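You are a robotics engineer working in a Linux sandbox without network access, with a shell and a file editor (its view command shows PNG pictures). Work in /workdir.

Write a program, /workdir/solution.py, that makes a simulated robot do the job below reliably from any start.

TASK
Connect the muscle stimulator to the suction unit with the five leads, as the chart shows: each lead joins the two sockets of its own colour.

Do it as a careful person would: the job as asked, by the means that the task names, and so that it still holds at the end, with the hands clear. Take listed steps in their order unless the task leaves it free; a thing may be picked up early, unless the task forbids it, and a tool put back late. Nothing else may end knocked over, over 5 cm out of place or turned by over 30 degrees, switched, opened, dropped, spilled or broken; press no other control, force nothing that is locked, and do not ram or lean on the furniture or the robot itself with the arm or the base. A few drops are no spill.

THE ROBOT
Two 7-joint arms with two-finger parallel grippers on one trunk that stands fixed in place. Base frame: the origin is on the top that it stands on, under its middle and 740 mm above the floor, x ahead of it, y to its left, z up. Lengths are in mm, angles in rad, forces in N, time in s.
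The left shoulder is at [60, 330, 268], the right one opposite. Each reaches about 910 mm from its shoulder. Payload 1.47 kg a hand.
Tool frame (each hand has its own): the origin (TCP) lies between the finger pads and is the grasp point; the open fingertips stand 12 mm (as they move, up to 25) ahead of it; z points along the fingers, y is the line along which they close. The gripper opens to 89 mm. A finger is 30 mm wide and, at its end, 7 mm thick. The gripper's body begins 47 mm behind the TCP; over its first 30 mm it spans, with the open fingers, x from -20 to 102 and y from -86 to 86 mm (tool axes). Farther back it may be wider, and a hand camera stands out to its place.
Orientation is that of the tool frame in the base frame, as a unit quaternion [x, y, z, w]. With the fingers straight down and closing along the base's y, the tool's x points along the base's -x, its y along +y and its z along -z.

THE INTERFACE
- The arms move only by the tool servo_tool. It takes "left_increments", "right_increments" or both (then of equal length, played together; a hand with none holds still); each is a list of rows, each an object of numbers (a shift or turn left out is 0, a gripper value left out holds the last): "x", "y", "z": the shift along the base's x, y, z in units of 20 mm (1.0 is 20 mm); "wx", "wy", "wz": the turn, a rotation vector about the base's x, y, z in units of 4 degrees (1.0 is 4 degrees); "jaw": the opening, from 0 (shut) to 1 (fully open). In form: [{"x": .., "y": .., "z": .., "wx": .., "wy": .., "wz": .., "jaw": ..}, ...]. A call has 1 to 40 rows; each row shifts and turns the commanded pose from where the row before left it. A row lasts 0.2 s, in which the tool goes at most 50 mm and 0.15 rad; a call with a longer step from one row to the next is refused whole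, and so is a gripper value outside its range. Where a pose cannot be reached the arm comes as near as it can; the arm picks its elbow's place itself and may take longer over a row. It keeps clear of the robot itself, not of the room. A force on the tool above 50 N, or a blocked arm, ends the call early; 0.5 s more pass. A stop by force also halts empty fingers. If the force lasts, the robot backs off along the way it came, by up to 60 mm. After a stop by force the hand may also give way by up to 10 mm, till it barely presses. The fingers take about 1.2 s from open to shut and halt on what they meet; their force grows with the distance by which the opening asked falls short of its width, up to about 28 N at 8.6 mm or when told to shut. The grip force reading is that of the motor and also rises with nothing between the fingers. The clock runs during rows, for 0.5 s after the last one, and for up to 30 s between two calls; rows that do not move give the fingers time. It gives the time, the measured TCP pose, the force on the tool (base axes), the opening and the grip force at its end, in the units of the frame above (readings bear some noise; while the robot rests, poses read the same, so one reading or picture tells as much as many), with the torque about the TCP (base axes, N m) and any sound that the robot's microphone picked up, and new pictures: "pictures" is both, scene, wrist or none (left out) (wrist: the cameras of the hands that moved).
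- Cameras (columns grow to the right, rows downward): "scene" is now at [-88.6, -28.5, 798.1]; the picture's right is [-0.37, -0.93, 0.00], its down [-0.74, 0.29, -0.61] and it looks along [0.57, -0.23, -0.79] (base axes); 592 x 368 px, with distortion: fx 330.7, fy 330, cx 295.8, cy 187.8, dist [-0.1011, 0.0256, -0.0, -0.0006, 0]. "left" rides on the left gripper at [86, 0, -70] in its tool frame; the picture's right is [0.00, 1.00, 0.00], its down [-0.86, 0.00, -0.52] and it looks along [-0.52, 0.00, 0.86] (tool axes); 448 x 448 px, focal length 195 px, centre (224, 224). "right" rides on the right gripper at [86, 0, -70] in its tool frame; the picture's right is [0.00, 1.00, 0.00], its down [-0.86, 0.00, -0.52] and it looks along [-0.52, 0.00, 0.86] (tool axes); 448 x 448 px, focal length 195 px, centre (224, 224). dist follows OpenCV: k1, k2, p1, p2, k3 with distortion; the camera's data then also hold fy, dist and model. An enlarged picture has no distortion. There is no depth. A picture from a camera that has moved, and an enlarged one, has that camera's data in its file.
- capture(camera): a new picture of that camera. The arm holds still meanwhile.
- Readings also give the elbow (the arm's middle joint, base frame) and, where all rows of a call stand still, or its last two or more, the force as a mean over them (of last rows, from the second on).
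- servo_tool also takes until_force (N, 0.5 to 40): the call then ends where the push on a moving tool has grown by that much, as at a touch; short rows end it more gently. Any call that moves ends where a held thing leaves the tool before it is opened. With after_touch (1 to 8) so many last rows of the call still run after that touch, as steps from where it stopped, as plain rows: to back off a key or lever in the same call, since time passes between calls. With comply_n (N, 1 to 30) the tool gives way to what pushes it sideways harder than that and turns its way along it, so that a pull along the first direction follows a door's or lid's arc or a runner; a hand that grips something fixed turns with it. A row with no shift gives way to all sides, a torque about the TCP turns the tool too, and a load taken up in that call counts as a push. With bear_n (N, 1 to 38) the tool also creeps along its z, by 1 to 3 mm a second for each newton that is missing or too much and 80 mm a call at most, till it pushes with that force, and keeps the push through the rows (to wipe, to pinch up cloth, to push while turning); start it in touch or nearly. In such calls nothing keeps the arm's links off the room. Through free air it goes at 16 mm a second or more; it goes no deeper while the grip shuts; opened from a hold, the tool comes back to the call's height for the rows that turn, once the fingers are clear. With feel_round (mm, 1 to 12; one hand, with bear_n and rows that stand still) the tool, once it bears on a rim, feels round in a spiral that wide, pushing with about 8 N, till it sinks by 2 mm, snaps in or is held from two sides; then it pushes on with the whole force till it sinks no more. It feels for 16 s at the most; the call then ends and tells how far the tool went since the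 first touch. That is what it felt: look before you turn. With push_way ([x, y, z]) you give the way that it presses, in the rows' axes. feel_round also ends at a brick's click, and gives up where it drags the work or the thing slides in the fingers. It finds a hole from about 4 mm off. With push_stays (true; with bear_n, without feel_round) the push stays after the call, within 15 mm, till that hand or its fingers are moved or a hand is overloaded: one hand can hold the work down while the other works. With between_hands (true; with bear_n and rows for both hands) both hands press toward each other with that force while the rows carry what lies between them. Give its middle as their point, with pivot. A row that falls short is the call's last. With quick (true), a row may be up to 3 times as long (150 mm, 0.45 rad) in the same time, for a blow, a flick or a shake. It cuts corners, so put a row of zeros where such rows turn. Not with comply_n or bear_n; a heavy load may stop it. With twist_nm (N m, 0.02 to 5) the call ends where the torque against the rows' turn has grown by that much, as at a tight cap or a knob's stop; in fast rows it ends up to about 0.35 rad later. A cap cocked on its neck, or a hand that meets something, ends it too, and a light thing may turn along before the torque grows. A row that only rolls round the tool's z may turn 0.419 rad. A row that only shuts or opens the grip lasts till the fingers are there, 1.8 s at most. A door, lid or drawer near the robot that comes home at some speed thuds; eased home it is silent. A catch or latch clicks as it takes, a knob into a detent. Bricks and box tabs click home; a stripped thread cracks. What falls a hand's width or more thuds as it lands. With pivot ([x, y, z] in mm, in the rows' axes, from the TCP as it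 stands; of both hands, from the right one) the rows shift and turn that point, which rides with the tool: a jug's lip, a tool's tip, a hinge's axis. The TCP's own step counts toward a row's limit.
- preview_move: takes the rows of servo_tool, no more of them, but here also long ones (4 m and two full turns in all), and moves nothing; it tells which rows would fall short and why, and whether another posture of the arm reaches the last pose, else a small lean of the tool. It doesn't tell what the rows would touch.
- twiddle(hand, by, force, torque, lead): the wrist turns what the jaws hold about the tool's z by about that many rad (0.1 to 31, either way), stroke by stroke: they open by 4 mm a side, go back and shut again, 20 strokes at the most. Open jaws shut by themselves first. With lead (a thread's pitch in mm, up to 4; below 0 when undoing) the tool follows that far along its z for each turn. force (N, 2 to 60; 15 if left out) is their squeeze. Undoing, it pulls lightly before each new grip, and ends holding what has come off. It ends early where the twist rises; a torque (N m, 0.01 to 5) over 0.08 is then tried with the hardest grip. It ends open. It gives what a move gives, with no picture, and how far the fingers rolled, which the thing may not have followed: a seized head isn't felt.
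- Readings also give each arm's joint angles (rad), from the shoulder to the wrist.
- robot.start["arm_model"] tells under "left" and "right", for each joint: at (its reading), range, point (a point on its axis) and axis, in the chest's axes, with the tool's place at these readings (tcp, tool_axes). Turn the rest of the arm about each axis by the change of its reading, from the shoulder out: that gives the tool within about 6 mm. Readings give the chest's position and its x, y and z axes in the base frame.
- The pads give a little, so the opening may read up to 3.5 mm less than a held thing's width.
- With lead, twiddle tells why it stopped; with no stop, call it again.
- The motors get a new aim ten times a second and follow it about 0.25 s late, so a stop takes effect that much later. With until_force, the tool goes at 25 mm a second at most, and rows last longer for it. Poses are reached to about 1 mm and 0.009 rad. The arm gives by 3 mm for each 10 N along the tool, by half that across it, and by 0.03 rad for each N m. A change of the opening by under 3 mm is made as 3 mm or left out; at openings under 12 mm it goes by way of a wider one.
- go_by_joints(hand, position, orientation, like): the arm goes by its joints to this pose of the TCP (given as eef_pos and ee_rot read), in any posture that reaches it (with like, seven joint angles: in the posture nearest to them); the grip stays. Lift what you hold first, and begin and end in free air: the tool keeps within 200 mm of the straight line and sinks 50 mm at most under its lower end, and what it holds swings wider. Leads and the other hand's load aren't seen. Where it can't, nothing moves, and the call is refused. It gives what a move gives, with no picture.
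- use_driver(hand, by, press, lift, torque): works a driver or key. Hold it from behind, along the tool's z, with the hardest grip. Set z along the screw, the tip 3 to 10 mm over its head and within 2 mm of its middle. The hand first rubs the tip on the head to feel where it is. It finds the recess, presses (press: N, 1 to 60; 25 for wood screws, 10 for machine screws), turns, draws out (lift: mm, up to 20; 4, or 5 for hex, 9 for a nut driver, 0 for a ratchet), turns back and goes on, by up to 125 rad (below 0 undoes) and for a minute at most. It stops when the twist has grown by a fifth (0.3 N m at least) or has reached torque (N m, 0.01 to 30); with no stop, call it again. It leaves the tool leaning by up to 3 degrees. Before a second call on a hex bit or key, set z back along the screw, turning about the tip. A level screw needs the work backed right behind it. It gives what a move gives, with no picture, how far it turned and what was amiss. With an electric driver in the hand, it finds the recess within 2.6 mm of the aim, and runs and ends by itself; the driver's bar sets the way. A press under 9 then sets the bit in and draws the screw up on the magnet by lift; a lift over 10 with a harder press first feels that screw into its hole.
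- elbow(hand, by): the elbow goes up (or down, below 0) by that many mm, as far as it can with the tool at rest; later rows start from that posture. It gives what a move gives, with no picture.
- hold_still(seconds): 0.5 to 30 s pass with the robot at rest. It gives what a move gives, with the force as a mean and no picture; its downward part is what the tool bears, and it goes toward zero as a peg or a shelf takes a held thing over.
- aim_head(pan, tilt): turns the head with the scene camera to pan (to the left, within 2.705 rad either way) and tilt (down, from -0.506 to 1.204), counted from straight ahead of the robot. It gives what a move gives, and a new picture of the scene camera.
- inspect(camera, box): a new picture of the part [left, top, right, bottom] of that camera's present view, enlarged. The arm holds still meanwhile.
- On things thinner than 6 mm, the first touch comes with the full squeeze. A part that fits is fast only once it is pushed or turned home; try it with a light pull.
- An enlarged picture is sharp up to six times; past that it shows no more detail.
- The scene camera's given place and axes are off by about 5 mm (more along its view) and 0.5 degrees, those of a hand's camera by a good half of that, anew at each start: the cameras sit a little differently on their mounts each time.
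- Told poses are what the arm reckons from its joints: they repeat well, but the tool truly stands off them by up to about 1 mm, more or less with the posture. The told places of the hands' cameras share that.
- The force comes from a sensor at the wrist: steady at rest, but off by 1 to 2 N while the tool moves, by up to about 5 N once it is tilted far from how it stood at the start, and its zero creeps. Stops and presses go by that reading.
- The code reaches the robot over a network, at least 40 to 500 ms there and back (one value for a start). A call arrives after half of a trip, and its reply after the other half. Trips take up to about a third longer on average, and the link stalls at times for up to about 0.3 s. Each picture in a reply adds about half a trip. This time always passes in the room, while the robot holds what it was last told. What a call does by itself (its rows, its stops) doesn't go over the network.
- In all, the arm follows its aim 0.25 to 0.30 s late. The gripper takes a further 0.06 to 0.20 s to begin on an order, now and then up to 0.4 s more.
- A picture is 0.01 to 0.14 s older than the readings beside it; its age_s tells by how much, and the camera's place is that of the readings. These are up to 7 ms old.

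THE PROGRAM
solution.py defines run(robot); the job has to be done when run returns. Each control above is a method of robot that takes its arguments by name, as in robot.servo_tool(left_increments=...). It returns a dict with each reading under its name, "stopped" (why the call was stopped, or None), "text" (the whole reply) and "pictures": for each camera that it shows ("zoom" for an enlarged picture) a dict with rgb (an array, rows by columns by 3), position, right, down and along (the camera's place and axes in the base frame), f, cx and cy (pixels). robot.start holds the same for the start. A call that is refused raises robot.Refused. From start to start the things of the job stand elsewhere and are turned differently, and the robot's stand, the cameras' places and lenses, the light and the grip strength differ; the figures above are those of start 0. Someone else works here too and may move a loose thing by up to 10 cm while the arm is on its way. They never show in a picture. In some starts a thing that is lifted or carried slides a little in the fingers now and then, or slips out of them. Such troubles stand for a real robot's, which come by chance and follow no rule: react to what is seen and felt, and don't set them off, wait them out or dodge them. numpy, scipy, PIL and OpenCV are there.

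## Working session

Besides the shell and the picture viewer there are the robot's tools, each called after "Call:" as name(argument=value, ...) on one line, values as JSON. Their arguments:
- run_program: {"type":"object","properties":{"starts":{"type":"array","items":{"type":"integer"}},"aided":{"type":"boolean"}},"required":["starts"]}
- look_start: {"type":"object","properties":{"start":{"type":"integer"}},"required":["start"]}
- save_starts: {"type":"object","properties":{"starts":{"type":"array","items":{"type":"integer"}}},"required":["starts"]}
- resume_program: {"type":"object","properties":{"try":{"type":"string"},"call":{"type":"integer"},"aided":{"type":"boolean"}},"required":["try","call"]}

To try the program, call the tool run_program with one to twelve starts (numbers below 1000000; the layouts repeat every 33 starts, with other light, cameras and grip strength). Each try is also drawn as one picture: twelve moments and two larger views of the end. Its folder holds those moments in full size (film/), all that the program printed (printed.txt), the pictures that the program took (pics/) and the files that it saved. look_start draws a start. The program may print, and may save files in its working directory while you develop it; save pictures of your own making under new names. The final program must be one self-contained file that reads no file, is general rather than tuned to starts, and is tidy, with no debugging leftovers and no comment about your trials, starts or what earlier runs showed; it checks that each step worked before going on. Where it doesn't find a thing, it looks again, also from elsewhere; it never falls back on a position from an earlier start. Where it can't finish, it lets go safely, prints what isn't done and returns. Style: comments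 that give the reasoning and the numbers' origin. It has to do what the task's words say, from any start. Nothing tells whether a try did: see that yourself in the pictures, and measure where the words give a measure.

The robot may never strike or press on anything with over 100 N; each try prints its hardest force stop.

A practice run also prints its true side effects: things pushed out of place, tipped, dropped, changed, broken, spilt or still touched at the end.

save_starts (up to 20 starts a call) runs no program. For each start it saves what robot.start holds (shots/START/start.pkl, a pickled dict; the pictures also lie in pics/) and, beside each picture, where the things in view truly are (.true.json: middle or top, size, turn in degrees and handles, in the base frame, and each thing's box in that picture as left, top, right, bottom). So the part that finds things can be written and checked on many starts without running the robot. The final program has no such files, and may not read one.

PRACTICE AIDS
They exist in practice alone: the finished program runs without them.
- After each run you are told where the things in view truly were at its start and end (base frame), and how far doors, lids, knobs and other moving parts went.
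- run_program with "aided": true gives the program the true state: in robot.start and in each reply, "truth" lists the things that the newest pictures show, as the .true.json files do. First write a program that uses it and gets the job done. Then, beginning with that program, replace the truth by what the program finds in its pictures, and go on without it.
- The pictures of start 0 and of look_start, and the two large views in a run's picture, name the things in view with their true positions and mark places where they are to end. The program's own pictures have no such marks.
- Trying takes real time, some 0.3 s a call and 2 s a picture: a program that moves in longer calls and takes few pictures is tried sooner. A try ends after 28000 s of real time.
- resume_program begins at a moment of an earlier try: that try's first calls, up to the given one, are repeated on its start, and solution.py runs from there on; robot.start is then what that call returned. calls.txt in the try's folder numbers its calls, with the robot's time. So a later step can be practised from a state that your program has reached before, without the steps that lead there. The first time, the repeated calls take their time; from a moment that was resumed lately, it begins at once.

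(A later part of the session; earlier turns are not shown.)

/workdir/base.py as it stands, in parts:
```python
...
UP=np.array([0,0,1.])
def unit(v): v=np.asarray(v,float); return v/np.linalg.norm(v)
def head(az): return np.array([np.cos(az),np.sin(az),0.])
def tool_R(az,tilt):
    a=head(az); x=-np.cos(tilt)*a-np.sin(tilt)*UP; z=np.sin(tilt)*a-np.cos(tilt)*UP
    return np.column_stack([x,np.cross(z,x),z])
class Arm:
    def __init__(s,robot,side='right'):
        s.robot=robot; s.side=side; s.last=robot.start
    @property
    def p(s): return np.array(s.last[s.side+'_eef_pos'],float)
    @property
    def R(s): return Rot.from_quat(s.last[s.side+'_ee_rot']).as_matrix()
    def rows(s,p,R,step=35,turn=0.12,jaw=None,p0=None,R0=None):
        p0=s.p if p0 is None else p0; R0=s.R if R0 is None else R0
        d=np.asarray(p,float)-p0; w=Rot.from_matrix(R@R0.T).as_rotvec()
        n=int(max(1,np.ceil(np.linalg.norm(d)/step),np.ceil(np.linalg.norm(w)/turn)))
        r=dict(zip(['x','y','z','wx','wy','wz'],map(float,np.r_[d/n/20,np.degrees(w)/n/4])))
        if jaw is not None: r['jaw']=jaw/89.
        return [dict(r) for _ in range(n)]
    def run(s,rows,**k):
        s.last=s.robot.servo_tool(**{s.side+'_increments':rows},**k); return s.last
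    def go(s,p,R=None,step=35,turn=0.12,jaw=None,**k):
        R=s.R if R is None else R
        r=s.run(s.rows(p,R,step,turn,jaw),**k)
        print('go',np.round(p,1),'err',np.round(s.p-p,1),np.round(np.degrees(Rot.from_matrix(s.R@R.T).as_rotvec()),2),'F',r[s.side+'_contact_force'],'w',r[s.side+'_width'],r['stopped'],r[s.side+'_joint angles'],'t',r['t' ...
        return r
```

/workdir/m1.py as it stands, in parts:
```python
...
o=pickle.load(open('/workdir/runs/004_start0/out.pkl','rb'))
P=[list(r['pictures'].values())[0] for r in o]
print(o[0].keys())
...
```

```bash
cd /workdir; head -40 runs/005_start0/printed.txt | cut -c1-260; ls runs/005_start0/film
```

```text
go [ 488.1 -325.9  200. ] err [0.2 1.7 0.9] [-0.01  0.16  0.17] F [-0.2, 0.4, 0.2] w 23.7 None [-0.485, -0.117, 0.485, 2.236, 0.063, 1.014, 1.398] t 3.6
go [ 250.  -235.3   97. ] err [ 0.2 -2.4 -0.4] [-0.02  0.23 -0.13] F [-0.3, -0.2, 0.3] w 23.7 None [0.187, -0.829, 0.356, 3.075, 0.339, 0.894, 0.084] t 7.1
    [([245.0, -236.0, 17.0], 98.0, 90), ([699.0, -175.0, 17.0], -83.0, 90)]
go [ 250.  -235.3   47. ] err [ 1.2  0.4 23.4] [ 0.34  0.14 -0.13] F [-0.5, -1.2, 2.0] w 20.0 stopped in row 2 (right hand): the force on the tool passed its limit at 101 N (the readings are from after the stop); the commanded pose is now the measured one [0.2
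    [([245.0, -236.0, 17.0], 98.0, 90), ([699.0, -175.0, 17.0], -83.0, 90)]
go [ 250.  -235.3   31. ] err [ 2.5  0.6 39.9] [ 0.46 -0.08 -0.13] F [-0.6, -0.7, 1.2] w 20.3 stopped in row 2 (right hand): the force on the tool changed by as much as was asked; the commanded pose now lies on the row's line, as far along as the tool got [0.1
rce: [-0.6, -0.7, 1.2]
right_ft_torque: [0.05, -0.04, 0.02]
right_width: 20.3
right_grip_force: 0.0
right_joint angles: [0.199, -0.698, 0.38, 3.105, 0.375, 0.731, 0.08]
right_elbow: [-92.0, -340.9, 524.0]
right joints allow a turn about the tool's z of: [1.047, -4.189]
chest position: [-0.1, 0.1, 268.1]
chest axes: [[1.0, 0.0, 0.0], [0.0, 1.0, 0.0], [0.0, 0.0, 1.0]]
head pan, tilt: [-0.379, 0.916]
stops so far: 1, the hardest at 101 N
stopped in row 2 (right hand): the force on the tool changed by as much as was asked; the commanded pose now lies on the row's line, as far along as the tool got
go [ 252.5 -234.7   72.1] err [-0.3 -0.8 -0.1] [-0.37  0.32 -0.13] F [-0.1, 0.4, 0.3] w 20.3 None [0.194, -0.698, 0.387, 3.098, 0.365, 0.745, 0.089] t 10.3
0.0 20.0 [ 252.2 -235.5   71.9] 11.8
    [([245.0, -236.0, 17.0], 98.0, 90), ([699.0, -175.0, 17.0], -83.0, 90)]
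go [ 252.2 -235.5  111.9] err [-0.7  0.6  0.1] [-0.22 -0.13 -0.02] F [-0.1, 0.3, -0.1] w 0.0 None [0.187, -0.869, 0.347, 3.046, 0.318, 0.96, 0.096] t 13.0
    [([245.0, -236.0, 17.0], 98.0, 90), ([699.0, -175.0, 17.0], -83.0, 90)]
go [ 388.8 -237.4   78. ] err [0.4 0.2 0.3] [-0.06 -0.25  0.17] F [-0.2, 0.1, -0.4] w 0.0 None [-0.436, -0.194, 0.742, 2.69, 0.227, 0.602, 1.543] t 16.8
    [([245.0, -236.0, 17.0], 98.0, 90), ([699.0, -175.0, 17.0], -83.0, 90)]
go [ 386.5 -220.6   68. ] err [ 0.2 -0.2  0.3] [0.08 0.09 0.  ] F [0.0, 0.4, 0.1] w 0.0 None [-0.436, -0.143, 0.784, 2.684, 0.192, 0.569, 1.616] t 17.8
    [([245.0, -236.0, 17.0], 98.0, 90), ([699.0, -175.0, 17.0], -83.0, 90)]
go [ 386.3 -218.6   68. ] err [-0.3 -0.7  0.1] [0.24 0.1  0.  ] F [-0.4, 0.2, 0.4] w 0.0 None [-0.433, -0.143, 0.785, 2.684, 0.195, 0.569, 1.618] t 19.1
       [-0.03, -0.07, 0.01] []
go [ 386.  -216.6   68. ] err [ 0.3  0.6 -0.8] [-0.06 -0.25  0.  ] F [-0.2, 0.1, 0.0] w 0.0 None [-0.431, -0.14, 0.796, 2.688, 0.185, 0.555, 1.637] t 20.1
       [-0.01, -0.03, 0.0] []
go [ 385.7 -214.6   68. ] err [ 0.2 -0.6  0.4] [-0.18  0.31  0.  ] F [0.4, 0.2, 0.1] w 0.0 None [-0.433, -0.138, 0.798, 2.677, 0.178, 0.572, 1.646] t 21.0
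       [-0.01, 0.04, -0.01] []
go [ 385.5 -212.6   68. ] err [-0.1  0.1  0.3] [ 0.17 -0.15  0.  ] F [-0.5, -0.1, 0.4] w 0.0 None [-0.424, -0.141, 0.796, 2.684, 0.195, 0.562, 1.637] t 22.1
       [0.02, -0.07, 0.0] []
go [ 385.2 -210.7   68. ] err [-0.6  0.1  0. ] [-0.25  0.06  0.  ] F [0.0, 0.2, 0.0] w 0.0 None [-0.426, -0.14, 0.806, 2.679, 0.18, 0.569, 1.66] t 22.9
       [-0.03, 0.0, -0.01] []
go [ 384.9 -208.7   68. ] err [ 0.3 -0.2  0.3] [ 0.17 -0.15 -0.16] F [-0.4, 0.0, 0.1] w 0.0 None [-0.422, -0.136, 0.803, 2.679, 0.19, 0.562, 1.651] t 23.7
       [-0.01, -0.06, 0.0] []
go [ 384.7 -206.7   68. ] err [-0.5  0.7  0.2] [-0.25  0.06 -0.16] F [-0.1, 0.1, 0.0] w 0.0 None [-0.422, -0.134, 0.815, 2.676, 0.176, 0.567, 1.676] t 24.9
00_0s.png
01_7s.png
02_7s.png
03_13s.png
04_13s.png
05_19s.png
06_19s.png
07_25s.png
08_25s.png
09_30s.png
10_30s.png
11_33s.png
```

View /workdir/runs/005_start0/film.png

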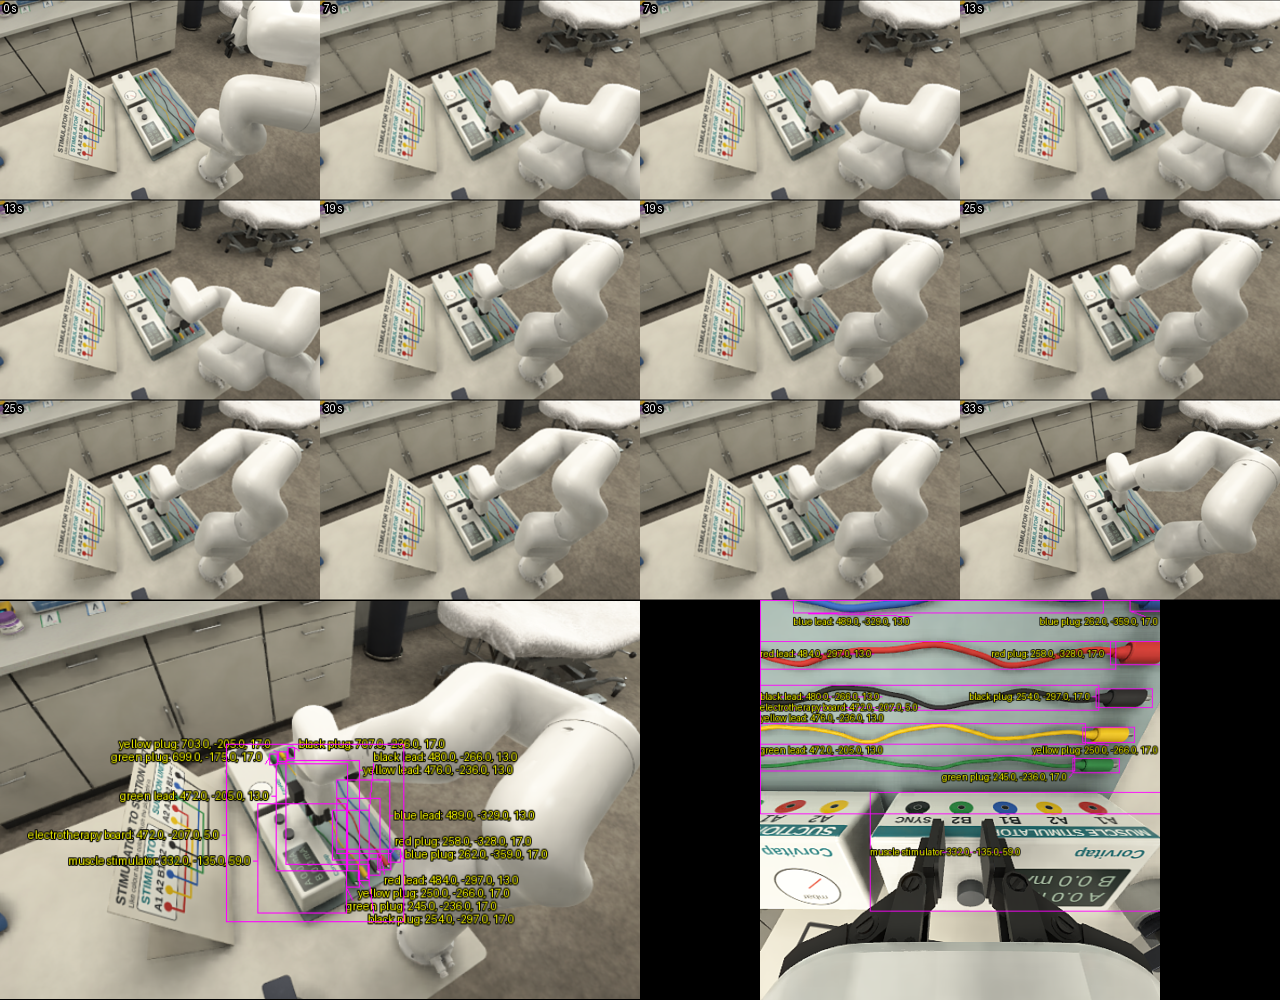

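```bash
cd /workdir; python3 - <<'E'
s=open('base.py').read()
s=s[:s.index('class Arm')]+'''class Arm:
    def __init__(s,robot,side='right'):
        s.robot=robot; s.side=side; s.last=robot.start; s.cp=s.p; s.cR=s.R
    @property
    def p(s): return np.array(s.last[s.side+'_eef_pos'],float)
    @property
    def R(s): return Rot.from_quat(s.last[s.side+'_ee_rot']).as_matrix()
    @property
    def F(s): return np.array(s.last[s.side+'_contact_force'],float)
    def rows(s,p,R,step=35,turn=0.12,jaw=None):
        d=np.asarray(p,float)-s.cp; w=Rot.from_matrix(R@s.cR.T).as_rotvec()
        n=int(max(1,np.ceil(np.linalg.norm(d)/step),np.ceil(np.linalg.norm(w)/turn)))
        r=dict(zip(['x','y','z','wx','wy','wz'],map(float,np.r_[d/n/20,np.degrees(w)/n/4])))
        if jaw is not None: r['jaw']=jaw/89.
        return [dict(r) for _ in range(n)]
    def run(s,rows,**k):
        s.last=s.robot.servo_tool(**{s.side+'_increments':rows},**k); return s.last
    def go(s,p,R=None,step=35,turn=0.12,jaw=None,**k):
        R=s.cR if R is None else R; p=np.asarray(p,float)
        r=s.run(s.rows(p,R,step,turn,jaw),**k)
        if r['stopped']:
            if 'line' in r['stopped'] and np.linalg.norm(p-s.cp)>0:
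                d=unit(p-s.cp); s.cp=s.cp+d*((s.p-s.cp)@d)
            else: s.cp=s.p; s.cR=s.R
        else: s.cp=p; s.cR=R
        print('go',np.round(p,1),'err',np.round(s.p-p,1),np.round(np.degrees(Rot.from_matrix(s.R@R.T).as_rotvec()),2),'F',r[s.side+'_contact_force'],'w',r[s.side+'_width'],r['stopped'],'t',r['t'],[l for l in r['text'].split('\\n') if not l.startswith(('left','right_','right j','t:','chest','head','stop'))])
        return r
'''
open('base.py','w').write(s)
E
cat base.py > solution.py; cat >> solution.py <<'E'
def run(robot):
    A=Arm(robot)
    yaw=np.radians(7.7); U=head(yaw); V=head(yaw+np.pi/2)
    O=np.array([472.,-207,0])
    B=lambda u,v,z:O+u*U+v*V+z*UP
    out=[]
    def snap(box=None,name='black plug',cam='right'):
        r=robot.capture(camera=cam) if box is None else robot.inspect(camera=cam,box=box)
        r['tool']=(A.p,A.R); out.append(r)
        if box is None: print('   ',[(t['centre'],t['yaw'],t['tilt']) for t in r['truth'] if t['name']==name])
        return r
    # outline as seen by the left camera
    L=Arm(robot,'left')
    A.go([420,-130,400],tool_R(np.pi/2+np.pi/2,0),jaw=22)
    A.go([420,-130,400],tool_R(np.pi/2,0),jaw=22)
    L.go([420,230,480],tool_R(0,0)); L.go([420,200,480],tool_R(-np.pi/2,1.0))
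    snap([112,112,336,336],cam='left')
    A.go([420,-130,400],tool_R(np.pi,0),jaw=22)
    snap([112,112,336,336],cam='left')
    A.go([420,-130,400],tool_R(np.pi/2,0),jaw=22)
    A.go(B(0,-120,200),tool_R(yaw+np.pi/2,0),jaw=24)
    R=tool_R(yaw+np.pi,0)
    c=np.array([254.,-297,17]); a=-U
    g=c+a*(14-4-15)
    A.go(g+100*UP,R); snap()
    A.go(g+40*UP,R,until_force=5); snap()
    r=A.go(g+14*UP,R,step=3,until_force=4)
    A.go(A.cp+1.2*UP,R)
    r=A.run([{'jaw':0.}]); print(r['right_width'],r['right_grip_force'],A.p,r['t'])
    snap(); snap([174,200,274,300])
    A.go(A.cp+50*UP,R); snap(); snap([174,200,274,300])
    R=tool_R(yaw+np.pi/2,0)
    A.go(B(-41.5,35-29-55,49+19+20),R); snap()
    A.go(B(-41.5,35-29-8,49+19),R,until_force=5); snap(); snap([174,200,274,300])
    for i in range(12):
        r=A.go(B(-41.5,35-29-8+(i+1)*2,49+19),R,step=2,until_force=25); print('      ',r['right_ft_torque'])
        if i%3==2: snap([174,200,274,300])
        if np.linalg.norm(r['right_contact_force'])>25: break
    snap(); snap([174,200,274,300])
    r=A.run([{'jaw':0.28}]); print(r['right_contact_force'])
    A.go(A.cp+60*UP-5*V,R); snap(); snap([174,150,274,250])
    pickle.dump(out,open('out.pkl','wb'))
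E
```

```text
(no output)
```

Call:
run_program(starts=[0], aided=true)

```text
start 0: the program ran to its end; ended at 58 s after 48 calls; force stops 0; side effects: none; picture: runs/006_start0/film.png
truly, at the start (base frame, mm): red lead middle [484.0, -297.0, 13.0]; red plug middle [258.0, -328.0, 17.0], turned 98.0 degrees; red plug middle [711.0, -267.0, 17.0], turned 99.0 degrees; yellow lead middle [476.0, -236.0, 13.0]; yellow plug middle [250.0, -266.0, 17.0], turned 98.0 degrees; yellow plug middle [703.0, -205.0, 17.0], turned -83.0 degrees; blue lead middle [489.0, -329.0, 13.0]; blue plug middle [262.0, -359.0, 17.0], turned 100.0 degrees; blue plug middle [715.0, -298.0, 17.0], turned -83.0 degrees; green lead middle [472.0, -205.0, 13.0]; green plug middle [245.0, -236.0, 17.0], turned 98.0 degrees; green plug middle [699.0, -175.0, 17.0], turned -83.0 degrees; black lead middle [480.0, -266.0, 13.0]; black plug middle [254.0, -297.0, 17.0], turned 101.0 degrees; black plug middle [707.0, -236.0, 17.0], turned -83.0 degrees; wiring chart middle [420.0, 122.0, 133.0], turned -11.0 degrees
truly, at the end (base frame, mm): red lead middle [484.0, -297.0, 13.0]; red plug middle [258.0, -328.0, 17.0], turned 98.0 degrees; red plug middle [711.0, -267.0, 17.0], turned 99.0 degrees; yellow lead middle [476.0, -236.0, 13.0]; yellow plug middle [250.0, -266.0, 17.0], turned 98.0 degrees; yellow plug middle [703.0, -205.0, 17.0], turned -83.0 degrees; blue lead middle [489.0, -329.0, 13.0]; blue plug middle [262.0, -359.0, 17.0], turned 99.0 degrees; green lead middle [472.0, -205.0, 13.0]; green plug middle [245.0, -236.0, 17.0], turned 98.0 degrees; green plug middle [699.0, -175.0, 17.0], turned -83.0 degrees; black lead middle [480.0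, -266.0, 13.0]; black plug middle [254.0, -297.0, 17.0], turned 99.0 degrees; muscle stimulator middle [332.0, -135.0, 59.0], turned 8.0 degrees; electrotherapy board middle [472.0, -207.0, 5.0], turned 8.0 degrees; suction unit middle [589.0, -101.0, 59.0], turned 8.0 degrees
97.0, 17.0], 101.0, 90), ([707.0, -236.0, 17.0], -83.0, 90)]
go [ 259.  -296.3   82.2] err [-0.7  0.9 26.6] [ 0.13 -0.22  0.1 ] F [-0.5, 0.1, -0.1] w 0.0 None t 37.5 []
    [([254.0, -297.0, 17.0], 101.0, 90), ([707.0, -236.0, 17.0], -83.0, 90)]
go [ 437.4 -261.1   88. ] err [-1.1  0.6 26. ] [-0.32 -0.02  0.  ] F [-0.2, 0.1, -0.1] w 0.0 None t 41.2 []
    [([254.0, -297.0, 17.0], 101.0, 90), ([707.0, -236.0, 17.0], -83.0, 90)]
go [ 431.1 -214.5   68. ] err [-2.1  1.  25.6] [-0.24 -0.1   0.09] F [-0.2, 0.3, -0.1] w 0.0 None t 44.0 []
    [([254.0, -297.0, 17.0], 101.0, 90), ([707.0, -236.0, 17.0], -83.0, 90)]
go [ 430.9 -212.6   68. ] err [-1.9  1.2 25.6] [-0.24 -0.1   0.09] F [-0.1, 0.1, 0.0] w 0.0 None t 45.1 []
       [-0.01, -0.02, 0.0]
go [ 430.6 -210.6   68. ] err [-1.9  0.3 25.9] [-0.24 -0.1   0.09] F [-0.1, 0.1, 0.1] w 0.0 None t 45.9 []
       [-0.02, -0.01, 0.0]
go [ 430.3 -208.6   68. ] err [-1.8  0.6 25.7] [-0.24 -0.1   0.09] F [-0.2, 0.5, 0.3] w 0.0 None t 46.7 []
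       [-0.07, -0.04, 0.0]
go [ 430.1 -206.6   68. ] err [-2.1  1.  25.9] [-0.24 -0.1   0.09] F [-0.2, 0.1, 0.1] w 0.0 None t 47.8 []
       [-0.02, -0.03, 0.0]
go [ 429.8 -204.6   68. ] err [-1.4  0.6 25.5] [-0.24 -0.1   0.09] F [-0.2, 0.4, 0.5] w 0.0 None t 48.6 []
       [-0.04, -0.04, 0.0]
go [ 429.5 -202.7   68. ] err [-1.5  0.6 25.9] [-0.24 -0.1   0.09] F [0.1, 0.3, -0.1] w 0.0 None t 49.5 []
       [-0.04, 0.02, 0.0]
go [ 429.3 -200.7   68. ] err [-1.8  0.7 25.8] [-0.24 -0.1   0.09] F [0.1, 0.3, 0.1] w 0.0 None t 50.4 []
       [-0.05, 0.01, -0.01]
go [ 429.  -198.7   68. ] err [-2.   0.6 25.6] [-0.24 -0.1   0.09] F [0.0, 0.3, -0.1] w 0.0 None t 51.4 []
       [-0.06, -0.01, 0.01]
go [ 428.7 -196.7   68. ] err [-2.   0.7 25.4] [-0.24 -0.1   0.09] F [0.2, 0.4, -0.1] w 0.0 None t 52.2 []
       [-0.06, 0.02, 0.0]
go [ 428.5 -194.7   68. ] err [-1.9  1.  25.6] [-0.24 -0.1   0.09] F [-0.1, 0.4, 0.3] w 0.0 None t 53.2 []
       [-0.06, -0.01, 0.0]
go [ 428.2 -192.7   68. ] err [-1.9 -0.1 25.7] [-0.32 -0.02  0.  ] F [-0.5, -2.9, 0.8] w 0.0 None t 54.0 []
       [-0.04, 0.0, 0.02]
go [ 427.9 -190.8   68. ] err [-1.6 -2.  25.6] [-0.32 -0.02 -0.16] F [-1.8, -7.1, 2.2] w 0.0 None t 54.8 []
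       [0.03, -0.04, 0.04]
    [([254.0, -297.0, 17.0], 99.0, 90), ([707.0, -236.0, 17.0], -83.0, 90)]
[-0.5, 0.1, 0.0]
go [ 428.6 -195.7  128. ] err [-1.5  0.9 26.3] [ 0.    0.   -0.16] F [0.2, 0.1, 0.0] w 24.8 None t 58.0 []
    [([254.0, -297.0, 17.0], 99.0, 90), ([707.0, -236.0, 17.0], -83.0, 90)]
```

```bash
cd /workdir; head -24 runs/006_start0/printed.txt | cut -c1-330; ls runs/006_start0/pics | grep png | tr '\n' ' '
```

```text
go [ 420. -130.  400.] err [-0.8  1.3 -0.7] [-0.23  0.11  0.23] F [0.0, 0.2, 0.2] w 21.6 None t 6.0 []
go [ 420. -130.  400.] err [-0.8  1.8 -0.3] [0.   0.16 0.16] F [-0.2, 0.6, 0.6] w 21.6 None t 9.4 []
go [420. 230. 480.] err [0.1 0.3 0.8] [0.   0.11 0.11] F [0.3, 0.2, -0.1] w 88.8 None t 11.4 []
go [420. 200. 480.] err [-1.6  0.9 -0.6] [1.26 1.7  2.77] F [0.0, -0.6, 0.0] w 88.8 None t 15.4 []
go [ 420. -130.  400.] err [-0.3  1.2 -1.1] [-0.11  0.11  0.11] F [-0.3, -0.1, 0.3] w 21.6 None t 18.9 []
go [ 420. -130.  400.] err [-0.6  1.8 -1.1] [0.08 0.08 0.  ] F [0.2, -0.1, 0.8] w 21.6 None t 22.4 []
go [ 488.1 -325.9  200. ] err [-0.6  0.4 -0.5] [ 0.15  0.17 -0.16] F [0.0, -0.1, 0.5] w 24.3 None t 24.8 []
go [ 259.  -296.3  117. ] err [-0.8  0.8 -0.2] [ 0.13 -0.22  0.21] F [-0.2, 0.5, 0.3] w 24.3 None t 28.3 []
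    [([254.0, -297.0, 17.0], 101.0, 90), ([707.0, -236.0, 17.0], -83.0, 90)]
go [ 259.  -296.3   57. ] err [-0.9  0.4 -0.3] [0.11 0.01 0.1 ] F [0.1, 0.3, 0.5] w 24.3 None t 31.7 []
    [([254.0, -297.0, 17.0], 101.0, 90), ([707.0, -236.0, 17.0], -83.0, 90)]
go [ 259.  -296.3   31. ] err [-0.9  0.4 25.9] [0.11 0.01 0.1 ] F [-0.1, 0.3, -0.2] w 24.3 None t 34.3 []
go [ 259.  -296.3   32.2] err [-1.1  0.4 25.6] [0.11 0.01 0.1 ] F [0.0, 0.3, 0.2] w 24.3 None t 35.1 []
0.0 22.6 [ 257.9 -295.9   57.8] 36.3
    [([254.0, -297.0, 17.0], 101.0, 90), ([707.0, -236.0, 17.0], -83.0, 90)]
go [ 259.  -296.3   82.2] err [-0.7  0.9 26.6] [ 0.13 -0.22  0.1 ] F [-0.5, 0.1, -0.1] w 0.0 None t 37.5 []
    [([254.0, -297.0, 17.0], 101.0, 90), ([707.0, -236.0, 17.0], -83.0, 90)]
go [ 437.4 -261.1   88. ] err [-1.1  0.6 26. ] [-0.32 -0.02  0.  ] F [-0.2, 0.1, -0.1] w 0.0 None t 41.2 []
    [([254.0, -297.0, 17.0], 101.0, 90), ([707.0, -236.0, 17.0], -83.0, 90)]
go [ 431.1 -214.5   68. ] err [-2.1  1.  25.6] [-0.24 -0.1   0.09] F [-0.2, 0.3, -0.1] w 0.0 None t 44.0 []
    [([254.0, -297.0, 17.0], 101.0, 90), ([707.0, -236.0, 17.0], -83.0, 90)]
go [ 430.9 -212.6   68. ] err [-1.9  1.2 25.6] [-0.24 -0.1   0.09] F [-0.1, 0.1, 0.0] w 0.0 None t 45.1 []
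       [-0.01, -0.02, 0.0]
go [ 430.6 -210.6   68. ] err [-1.9  0.3 25.9] [-0.24 -0.1   0.09] F [-0.1, 0.1, 0.1] w 0.0 None t 45.9 []
000_left.png 000_right.png 000_scene.png 007_zoom.png 010_zoom.png 015_right.png 018_right.png 022_right.png 023_zoom.png 026_right.png 027_zoom.png 029_right.png 032_right.png 033_zoom.png 037_zoom.png 042_zoom.png 046_zoom.png 051_zoom.png 052_right.png 053_zoom.png 056_right.png 057_zoom.png 
```

```bash
cd /workdir; cat > m2.py <<'E'
from base import *
from PIL import Image
o=pickle.load(open('/workdir/runs/006_start0/out.pkl','rb'))
P=[list(r['pictures'].values())[0] for r in o]
def proj(p,X):
    d=X-p['position']; z=d@p['along']
    return np.stack([p['cx']+p['f']*(d@p['right'])/z,p['cy']+p['f']*(d@p['down'])/z],-1)
def rect(p,org,e1,e2,w,h,s):
    a,b=np.meshgrid(np.arange(0,w,1/s),np.arange(0,h,1/s))
    X=org+a[...,None]*e1+b[...,None]*e2
    q=proj(p,X).astype(np.float32)-0.5
    return cv2.remap(p['rgb'],q[...,0],q[...,1],cv2.INTER_CUBIC)
rows=[]
for i,ax in [(0,1),(1,0)]:
    p,R=o[i]['tool']
    im=rect(P[i],p-110*R[:,ax]-170*R[:,2],R[:,ax],R[:,2],220,210,3.5)
    im=(255*(im/255.)**0.6).astype(np.uint8)
    for u in range(-100,101,20):
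        cv2.line(im,(int((u+110)*3.5),0),(int((u+110)*3.5),735),(255,0,0)); cv2.putText(im,str(u),(int((u+110)*3.5),730),0,0.4,(255,255,0))
    for z in range(-160,40,20):
        cv2.line(im,(0,int((z+170)*3.5)),(770,int((z+170)*3.5)),(255,0,0)); cv2.putText(im,str(z),(0,int((z+170)*3.5)),0,0.4,(255,255,0))
    rows.append(im)
Image.fromarray(np.hstack(rows)).save('v/m.png')
E
python3 m2.py
```

```text
(no output)
```

View /workdir/v/m.png

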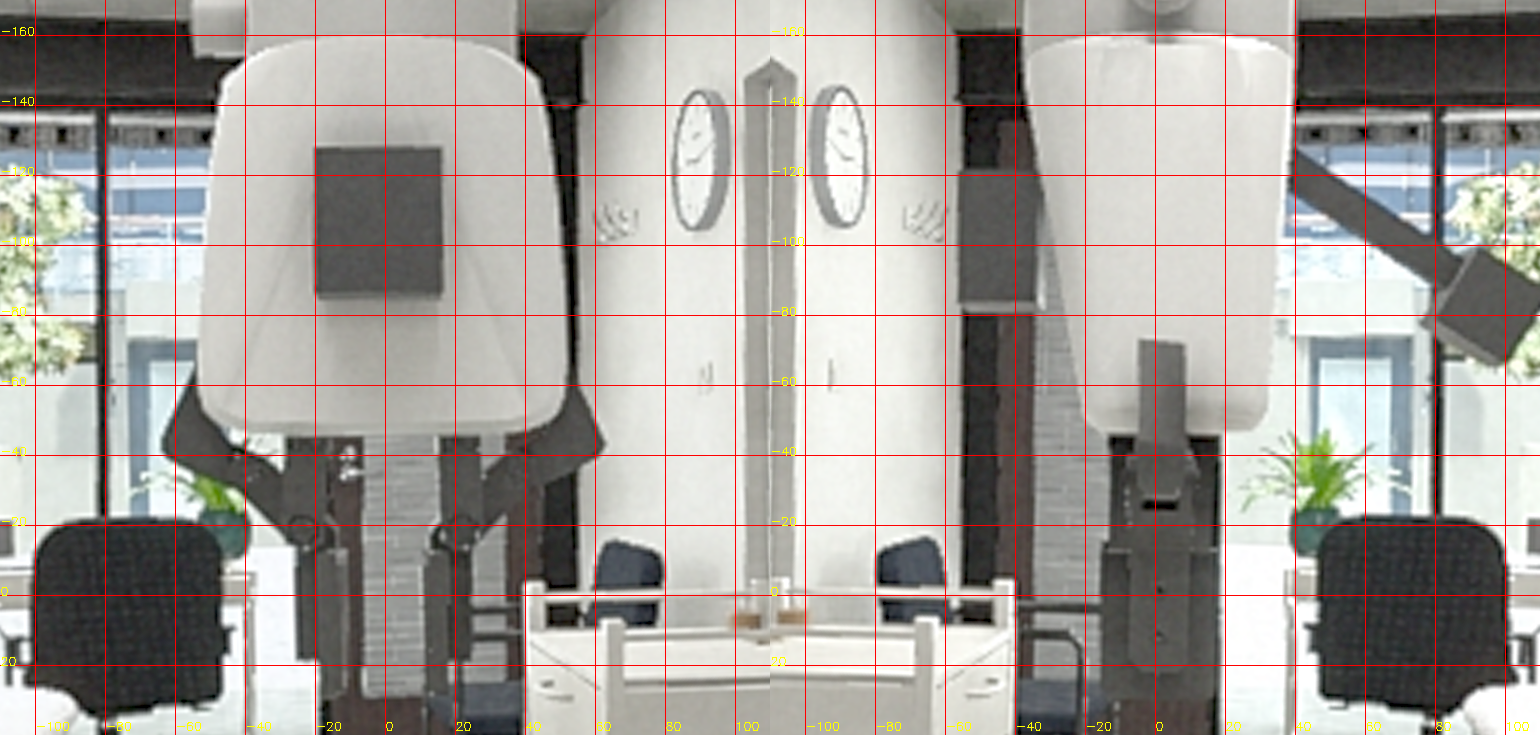

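```bash
cd /workdir; cat >> base.py <<'E'
def grip_R(az,tilt,roll=0.):
    return Rot.from_rotvec(head(az)*roll).as_matrix()@tool_R(az,tilt)
E
cat > lay.py <<'E'
import json, numpy as np
L=[]
for i in range(33):
    T={}
    for c in ['scene','left','right']:
        for t in json.load(open(f'shots/{i}/pics/000_{c}.true.json'))['things']:
            T[(t['name'],tuple(t['centre']))]=t
    ls={t['name']:np.array(t['centre'][:2]) for t in T.values() if 'lead' in t['name']}
    V=ls['green lead']-ls['blue lead']; yaw=np.arctan2(V[1],V[0])-np.pi/2
    m=np.mean(list(ls.values()),0); V=np.array([-np.sin(yaw),np.cos(yaw)])
    O=m+60*V
    ch=[(t['centre'],t['yaw']) for t in T.values() if 'chart' in t['name']]
    L.append((round(O[0]),round(O[1]),round(np.degrees(yaw),1)))
    if __name__=='__main__':
        U=np.array([V[1],-V[0]]); S=np.array([60,-330])
        print(i,L[-1],'near',[round(np.linalg.norm(O-224*U+v*V-S)) for v in (2,-29,-60,-91,-122)],'far',[round(np.linalg.norm(O+224*U+v*V-S)) for v in (2,-122)],'redsock',round(np.linalg.norm(O-220*U+10*V-S)), 'chart',[(round((np.array(c[0][:2])-O)@U),round((np.array(c[0][:2])-O)@V),round(c[1]-np.degrees(yaw))) for c in ch])
E
python3 lay.py
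cat base.py > solution.py; cat >> solution.py <<'E'
def run(robot):
    A=Arm(robot)
    A.go([400,-380,200],tool_R(np.pi/2,0),jaw=22)
    A.go([350,-350,160],tool_R(np.pi,0.2))
    for x in (270,250,220,200,180):
        for tilt in (0,10,20,30):
            R=grip_R(np.pi,np.radians(tilt))
            tip=np.array([x,-330,11.]); p=tip-25*R[:,2]+15*np.sin(np.radians(tilt))*UP
            rows=A.rows(p+80*UP,R)
            rows+= [{'z':-1.}]*4
            r=robot.preview_move(right_increments=rows)
            print(x,tilt,len(rows),r['text'][:400])
    print(r.keys())
E
```

```text
0 (472, -207, np.float64(7.8)) near [212, 204, 201, 202, 209] far [652, 651] redsock 218 chart [(-7, 333, -19)]
1 (417, -326, np.float64(-8.8)) near [142, 132, 129, 133, 143] far [580, 580] redsock 149 chart [(-28, 333, -5)]
2 (436, -321, np.float64(-7.4)) near [160, 151, 148, 152, 161] far [599, 599] redsock 166 chart [(-46, 331, -10)]
3 (452, -342, np.float64(0.0)) near [168, 172, 182, 197, 214] far [616, 630] redsock 172 chart [(35, 284, -1)]
4 (459, -161, np.float64(12.5)) near [218, 208, 203, 203, 207] far [655, 652] redsock 224 chart [(2, 281, 3)]
5 (417, -386, np.float64(-7.4)) near [137, 142, 154, 170, 190] far [585, 600] redsock 141 chart [(27, 279, -3)]
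6 (527, -270, np.float64(14.4)) near [250, 259, 271, 286, 303] far [694, 715] redsock 252 chart [(-46, 308, -6)]
7 (471, -194, np.float64(12.1)) near [212, 207, 207, 211, 220] far [656, 659] redsock 218 chart [(34, 310, 13)]
8 (473, -298, np.float64(10.2)) near [192, 201, 214, 230, 249] far [637, 657] redsock 195 chart [(5, 303, 2)]
9 (454, -219, np.float64(12.9)) near [187, 186, 189, 198, 211] far [634, 641] redsock 192 chart []
10 (483, -165, np.float64(6.5)) near [245, 232, 222, 216, 215] far [673, 663] redsock 253 chart [(-17, 316, 13)]
11 (503, -228, np.float64(12.0)) near [231, 232, 237, 245, 258] far [679, 688] redsock 235 chart [(-5, 320, -2)]
12 (481, -215, np.float64(13.9)) near [213, 213, 218, 227, 240] far [660, 670] redsock 217 chart []
13 (427, -307, np.float64(-5.5)) near [152, 142, 139, 143, 153] far [590, 591] redsock 159 chart [(5, 284, -4)]
14 (418, -306, np.float64(-9.2)) near [150, 136, 127, 126, 132] far [579, 575] redsock 158 chart [(19, 283, 1)]
15 (483, -242, np.float64(7.4)) near [210, 207, 208, 215, 225] far [656, 661] redsock 215 chart [(-11, 321, 8)]
16 (489, -189, np.float64(8.3)) near [235, 226, 221, 221, 225] far [673, 670] redsock 241 chart [(-35, 350, -7)]
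17 (473, -194, np.float64(14.9)) near [212, 210, 213, 220, 231] far [659, 665] redsock 217 chart [(52, 293, -4)]
18 (470, -263, np.float64(2.7)) near [195, 190, 189, 194, 203] far [639, 641] redsock 201 chart [(21, 296, -2)]
19 (411, -213, np.float64(1.4)) near [170, 152, 138, 131, 130] far [588, 578] redsock 179 chart [(-15, 316, -14)]
20 (494, -218, np.float64(4.6)) near [231, 223, 218, 218, 222] far [670, 667] redsock 238 chart []
21 (477, -272, np.float64(5.1)) near [198, 196, 200, 208, 221] far [645, 652] redsock 203 chart [(13, 301, 9)]
22 (462, -219, np.float64(10.7)) near [195, 192, 194, 200, 211] far [641, 646] redsock 201 chart [(29, 306, 11)]
23 (446, -221, np.float64(1.4)) near [193, 179, 169, 165, 166] far [621, 613] redsock 201 chart [(-1, 318, -1)]
24 (462, -188, np.float64(12.9)) near [206, 200, 200, 204, 213] far [649, 652] redsock 212 chart [(15, 297, 0)]
25 (475, -305, np.float64(8.3)) near [193, 201, 213, 228, 247] far [639, 657] redsock 196 chart [(-41, 290, 4)]
26 (491, -250, np.float64(7.4)) near [215, 214, 217, 224, 235] far [662, 669] redsock 220 chart [(-3, 280, -1)]
27 (424, -285, np.float64(0.9)) near [147, 141, 142, 150, 163] far [590, 594] redsock 153 chart [(-41, 285, 0)]
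28 (460, -142, np.float64(9.7)) near [235, 221, 210, 204, 202] far [661, 650] redsock 243 chart [(-41, 285, 4)]
29 (583, -293, np.float64(35.2)) near [351, 375, 400, 426, 453] far [725, 779] redsock 347 chart [(-3, 335, -20)]
30 (496, -253, np.float64(10.1)) near [219, 221, 227, 237, 251] far [667, 678] redsock 223 chart [(-19, 329, -10)]
31 (469, -167, np.float64(8.3)) near [229, 217, 208, 204, 205] far [660, 653] redsock 236 chart [(55, 285, -5)]
32 (486, -111, np.float64(15.3)) near [265, 255, 248, 245, 246] far [701, 694] redsock 272 chart []
```

Call:
run_program(starts=[0], aided=true)

```text
start 0: the program ran to its end; ended at 9 s after 22 calls; force stops 0; side effects: none; picture: runs/007_start0/film.png
truly, at the start (base frame, mm): red lead middle [484.0, -297.0, 13.0]; red plug middle [258.0, -328.0, 17.0], turned 98.0 degrees; red plug middle [711.0, -267.0, 17.0], turned 99.0 degrees; yellow lead middle [476.0, -236.0, 13.0]; yellow plug middle [250.0, -266.0, 17.0], turned 98.0 degrees; yellow plug middle [703.0, -205.0, 17.0], turned -83.0 degrees; blue lead middle [489.0, -329.0, 13.0]; blue plug middle [262.0, -359.0, 17.0], turned 100.0 degrees; blue plug middle [715.0, -298.0, 17.0], turned -83.0 degrees; green lead middle [472.0, -205.0, 13.0]; green plug middle [245.0, -236.0, 17.0], turned 98.0 degrees; green plug middle [699.0, -175.0, 17.0], turned -83.0 degrees; black lead middle [480.0, -266.0, 13.0]; black plug middle [254.0, -297.0, 17.0], turned 101.0 degrees; black plug middle [707.0, -236.0, 17.0], turned -83.0 degrees; wiring chart middle [420.0, 122.0, 133.0], turned -11.0 degrees
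truly, at the end (base frame, mm): red lead middle [484.0, -297.0, 13.0]; red plug middle [258.0, -328.0, 17.0], turned 98.0 degrees; red plug middle [711.0, -267.0, 17.0], turned 99.0 degrees; yellow lead middle [476.0, -236.0, 13.0]; yellow plug middle [250.0, -266.0, 17.0], turned 98.0 degrees; yellow plug middle [703.0, -205.0, 17.0], turned -83.0 degrees; blue lead middle [489.0, -329.0, 13.0]; blue plug middle [262.0, -359.0, 17.0], turned 100.0 degrees; blue plug middle [715.0, -298.0, 17.0], turned -83.0 degrees; green lead middle [472.0, -205.0, 13.0]; green plug middle [245.0, -236.0, 17.0], turned 98.0 degrees; green plug middle [699.0, -175.0, 17.0], turned -83.0 degrees; black lead middle [480.0, -266.0, 13.0]; black plug middle [254.0, -297.0, 17.0], turned 101.0 degrees; black plug middle [707.0, -236.0, 17.0], turned -83.0 degrees; muscle stimulator middle [332.0, -135.0, 59.0], turned 8.0 degrees
go [ 400. -380.  200.] err [0.4 0.3 0.5] [ 0.24  0.24 -0.16] F [0.3, 0.2, 0.2] w 21.6 None t 3.5 []
go [ 350. -350.  160.] err [ 0.7 -0.5  0. ] [-0.09  0.13  0.24] F [0.1, 0.3, 0.3] w 21.6 None t 6.9 []
270 0 7 every row is in reach
270 10 7 every row is in reach
270 20 7 every row is in reach
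270 30 7 every row is in reach
250 0 8 every row is in reach
250 10 8 every row is in reach
250 20 7 every row is in reach
250 30 7 every row is in reach
220 0 8 right hand would fall short: row 7, 8 (row 7: joint 2, 4 at its end (1 is at the shoulder); short by 11.0 mm and 0.0 rad; another posture of the arm reaches the last pose)
220 10 8 every row is in reach
220 20 8 every row is in reach
220 30 8 every row is in reach
200 0 9 right hand would fall short: row 7, 8, 9 (row 7: joint 2, 4 at its end (1 is at the shoulder); short by 21.0 mm and 0.0 rad; another posture of the arm reaches the last pose)
200 10 9 every row is in reach
200 20 9 every row is in reach
200 30 9 every row is in reach
180 0 10 right hand would fall short: row 6, 7, 8, 9, 10 (row 6: joint 2, 4 at its end (1 is at the shoulder); short by 4.0 mm and 0.0 rad; no clear posture reaches the last pose from here; it does with the tool turned by [-0.192, 0.192, 0.0] rad about the base axes)
180 10 9 right hand would fall short: row 9 (row 9: the arm would meet the robot's body; short by 4.0 mm and 0.0 rad; another posture of the arm reaches the last pose)
180 20 9 every row is in reach
180 30 9 every row is in reach
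dict_keys(['stopped', 'text', 'every row is in reach', 'truth', 'pictures'])
```

```bash
cd /workdir; sed -n 8,20p runs/006_start0/calls.txt; cat base.py > solution.py; cat >> solution.py <<'E'
def run(robot):
    A=Arm(robot); print(robot.start['text'][-620:])
    print(robot.preview_move(right_increments=A.rows(A.p-20*UP,A.cR,step=3))['text'])
    r=A.go(A.p-20*UP,step=3,until_force=4); print(r['text'][-620:]); print(r.keys())
    r=A.go(A.p-10*UP,step=5); print(r['text'][-620:])
E
```

```text
8 22.4 s servo_tool
9 24.8 s servo_tool
10 28.3 s servo_tool
11 28.4 s capture
12 31.7 s servo_tool
13 31.8 s capture
14 34.3 s servo_tool
15 35.1 s servo_tool
16 36.3 s servo_tool
17 36.4 s capture
18 36.5 s inspect
19 37.5 s servo_tool
20 37.6 s capture
```

Call:
resume_program(try="runs/006_start0", call=12)

```text
start 0: the program ran to its end; ended at 35 s after 3 calls; force stops 0; side effects: none; picture: runs/008_start0/film.png
truly, at the start (base frame, mm): red lead middle [484.0, -297.0, 13.0]; red plug middle [258.0, -328.0, 17.0], turned 98.0 degrees; red plug middle [711.0, -267.0, 17.0], turned 99.0 degrees; yellow lead middle [476.0, -236.0, 13.0]; yellow plug middle [250.0, -266.0, 17.0], turned 98.0 degrees; yellow plug middle [703.0, -205.0, 17.0], turned -83.0 degrees; blue lead middle [489.0, -329.0, 13.0]; blue plug middle [262.0, -359.0, 17.0], turned 100.0 degrees; blue plug middle [715.0, -298.0, 17.0], turned -83.0 degrees; green lead middle [472.0, -205.0, 13.0]; green plug middle [245.0, -236.0, 17.0], turned 98.0 degrees; green plug middle [699.0, -175.0, 17.0], turned -83.0 degrees; black lead middle [480.0, -266.0, 13.0]; black plug middle [254.0, -297.0, 17.0], turned 101.0 degrees; black plug middle [707.0, -236.0, 17.0],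 turned -83.0 degrees; wiring chart middle [420.0, 122.0, 133.0], turned -11.0 degrees
truly, at the end (base frame, mm): red lead middle [484.0, -297.0, 13.0]; red plug middle [258.0, -328.0, 17.0], turned 98.0 degrees; red plug middle [711.0, -267.0, 17.0], turned 99.0 degrees; yellow lead middle [476.0, -236.0, 13.0]; yellow plug middle [250.0, -266.0, 17.0], turned 98.0 degrees; yellow plug middle [703.0, -205.0, 17.0], turned -83.0 degrees; blue lead middle [489.0, -329.0, 13.0]; blue plug middle [262.0, -359.0, 17.0], turned 100.0 degrees; blue plug middle [715.0, -298.0, 17.0], turned -83.0 degrees; green lead middle [472.0, -205.0, 13.0]; green plug middle [245.0, -236.0, 17.0], turned 98.0 degrees; green plug middle [699.0, -175.0, 17.0], turned -83.0 degrees; black lead middle [480.0, -266.0, 13.0]; black plug middle [254.0, -297.0, 17.0], turned 101.0 degrees; black plug middle [707.0, -236.0, 17.0], turned -83.0 degrees; muscle stimulator middle [332.0, -135.0, 59.0], turned 8.0 degrees
.0
left_joint angles: [3.058, -1.909, 0.22, 1.923, -1.41, 2.368, -3.061]
left_elbow: [350.9, 365.9, 219.0]
right_eef_pos: [257.9, -295.7, 56.8]
right_ee_rot: [0.998, 0.068, 0.0, -0.001]
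right_contact_force: [0.1, 0.3, 0.5]
right_ft_torque: [-0.05, 0.02, 0.0]
right_width: 24.3
right_grip_force: 0.1
right_joint angles: [-0.079, -0.712, 0.419, 3.159, 0.429, 0.698, -0.229]
right_elbow: [-93.0, -295.8, 521.0]
right joints allow a turn about the tool's z of: [0.0, -2.793]
chest position: [-0.1, 0.1, 268.1]
chest axes: [[1.0, 0.0, 0.0], [0.0, 1.0, 0.0], [0.0, 0.0, 1.0]]
head pan, tilt: [-0.379, 0.916]
every row is in reach
go [ 257.9 -295.7   36.8] err [ 0.   0.  20.2] [0. 0. 0.] F [0.1, 0.2, -0.1] w 24.3 None t 33.8 []
left_grip_force: 0.1
left_joint angles: [3.058, -1.911, 0.22, 1.923, -1.41, 2.368, -3.061]
left_elbow: [350.9, 365.9, 219.0]
right_eef_pos: [257.9, -295.7, 57.0]
right_ee_rot: [0.998, 0.068, 0.0, -0.001]
right_contact_force: [0.1, 0.2, -0.1]
right_ft_torque: [-0.04, 0.01, 0.0]
right_width: 24.3
right_grip_force: 0.1
right_joint angles: [-0.077, -0.714, 0.417, 3.159, 0.428, 0.698, -0.227]
right_elbow: [-94.0, -297.0, 521.1]
right joints allow a turn about the tool's z of: [0.0, -2.793]
chest position: [-0.1, 0.1, 268.1]
chest axes: [[1.0, 0.0, 0.0], [0.0, 1.0, 0.0], [0.0, 0.0, 1.0]]
head pan, tilt: [-0.379, 0.916]
dict_keys(['stopped', 'text', 't', 'left_eef_pos', 'left_ee_rot', 'left_contact_force', 'left_ft_torque', 'left_width', 'left_grip_force', 'left_joint angles', 'left_elbow', 'right_eef_pos', 'right_ee_rot', 'right_contact_force', 'right_ft_torque', 'right_width', 'right_grip_force', 'right_joint angles', 'right_elbow', "right joints allow a turn about the tool's z of", 'chest position', 'chest axes', 'head pan, tilt', 'pictures'])
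go [ 257.9 -295.7   47. ] err [ 0.   0.  20.2] [0. 0. 0.] F [-0.3, 0.3, -0.3] w 24.8 None t 35.0 []
ft_grip_force: 0.1
left_joint angles: [3.058, -1.911, 0.22, 1.923, -1.41, 2.368, -3.061]
left_elbow: [350.9, 365.9, 219.0]
right_eef_pos: [257.9, -295.7, 67.2]
right_ee_rot: [0.998, 0.068, 0.0, -0.001]
right_contact_force: [-0.3, 0.3, -0.3]
right_ft_torque: [-0.05, -0.04, 0.0]
right_width: 24.8
right_grip_force: 0.1
right_joint angles: [-0.08, -0.775, 0.407, 3.15, 0.412, 0.768, -0.223]
right_elbow: [-109.1, -295.9, 511.0]
right joints allow a turn about the tool's z of: [0.175, -3.84]
chest position: [-0.1, 0.1, 268.1]
chest axes: [[1.0, 0.0, 0.0], [0.0, 1.0, 0.0], [0.0, 0.0, 1.0]]
head pan, tilt: [-0.379, 0.916]
```

```bash
cd /workdir; python3 - <<'E'
s=open('base.py').read()
s=s.replace("        else: s.cp=p; s.cR=R\n","        elif np.linalg.norm(s.p-p)>12: s.cp=s.p; s.cR=s.R; raise RuntimeError('short %s'%(s.p-p))\n        else: s.cp=p; s.cR=R\n")
s=s.replace("print('go',np.round(p,1),'err'","print('go','err'").replace("r['stopped'],'t'","(r['stopped'] or '')[:70],'t'")
open('base.py','w').write(s)
E
cat base.py > solution.py; cat >> solution.py <<'E'
def run(robot):
    A=Arm(robot)
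    yaw=np.radians(7.7); U=head(yaw); V=head(yaw+np.pi/2)
    O=np.array([472.,-207,0])
    B=lambda u,v,z:O+u*U+v*V+z*UP
    out=[]
    def snap(box=None,name='black plug',cam='right'):
        r=robot.capture(camera=cam) if box is None else robot.inspect(camera=cam,box=box)
        r['tool']=(A.p,A.R); out.append(r)
        if box is None: print('   ',[(t['centre'],t['yaw'],t['tilt']) for t in r['truth'] if t['name']==name][:1],r['text'])
        return r
    A.go(B(0,-120,200),tool_R(yaw+np.pi/2,0),jaw=24)
    tau=np.radians(15)
    R=tool_R(yaw+np.pi,tau)
    c=np.array([254.,-297,17]); a=-U
    corner=c+a*(14-3-30*np.cos(tau))-6*UP
    g=corner-15*R[:,0]-25*R[:,2]
    A.go(g+80*UP,R); snap()
    A.go(g+8*UP,R,until_force=5); snap()
    r=A.go(g-4*UP,R,step=2,until_force=4); print(A.p-g)
    A.go(A.cp+1.0*UP,R); print(A.p-g)
    r=A.run([{'jaw':0.}]); print(r['right_width'],r['right_grip_force'],A.p-g,A.F,r['t'])
    off=R.T@(c+24*a-A.p)
    snap(); snap([174,200,274,300])
    A.go(A.cp+50*UP,R); snap(); snap([174,200,274,300])
    R=tool_R(yaw+np.pi/2,tau)
    T=lambda d,dz=0:B(-41.5,35+d,49+dz)-R@off
    A.go(T(-50,20),R); snap()
    A.go(T(-8),R,until_force=5); snap(); snap([174,200,274,300])
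    for i in range(16):
        r=A.go(T(-8+(i+1)*2),R,step=2,until_force=25); print('      ',r['right_ft_torque'],round((A.p-T(0))@V,1))
        if i%3==2: snap([174,200,274,300])
        if np.linalg.norm(r['right_contact_force'])>30: break
    snap(); snap([174,200,274,300])
    r=A.run([{'jaw':0.28}]); print(r['right_contact_force'])
    A.go(A.cp+60*UP-15*V,R); snap(); snap([174,130,274,230])
    pickle.dump(out,open('out.pkl','wb'))
E
```

```text
(no output)
```

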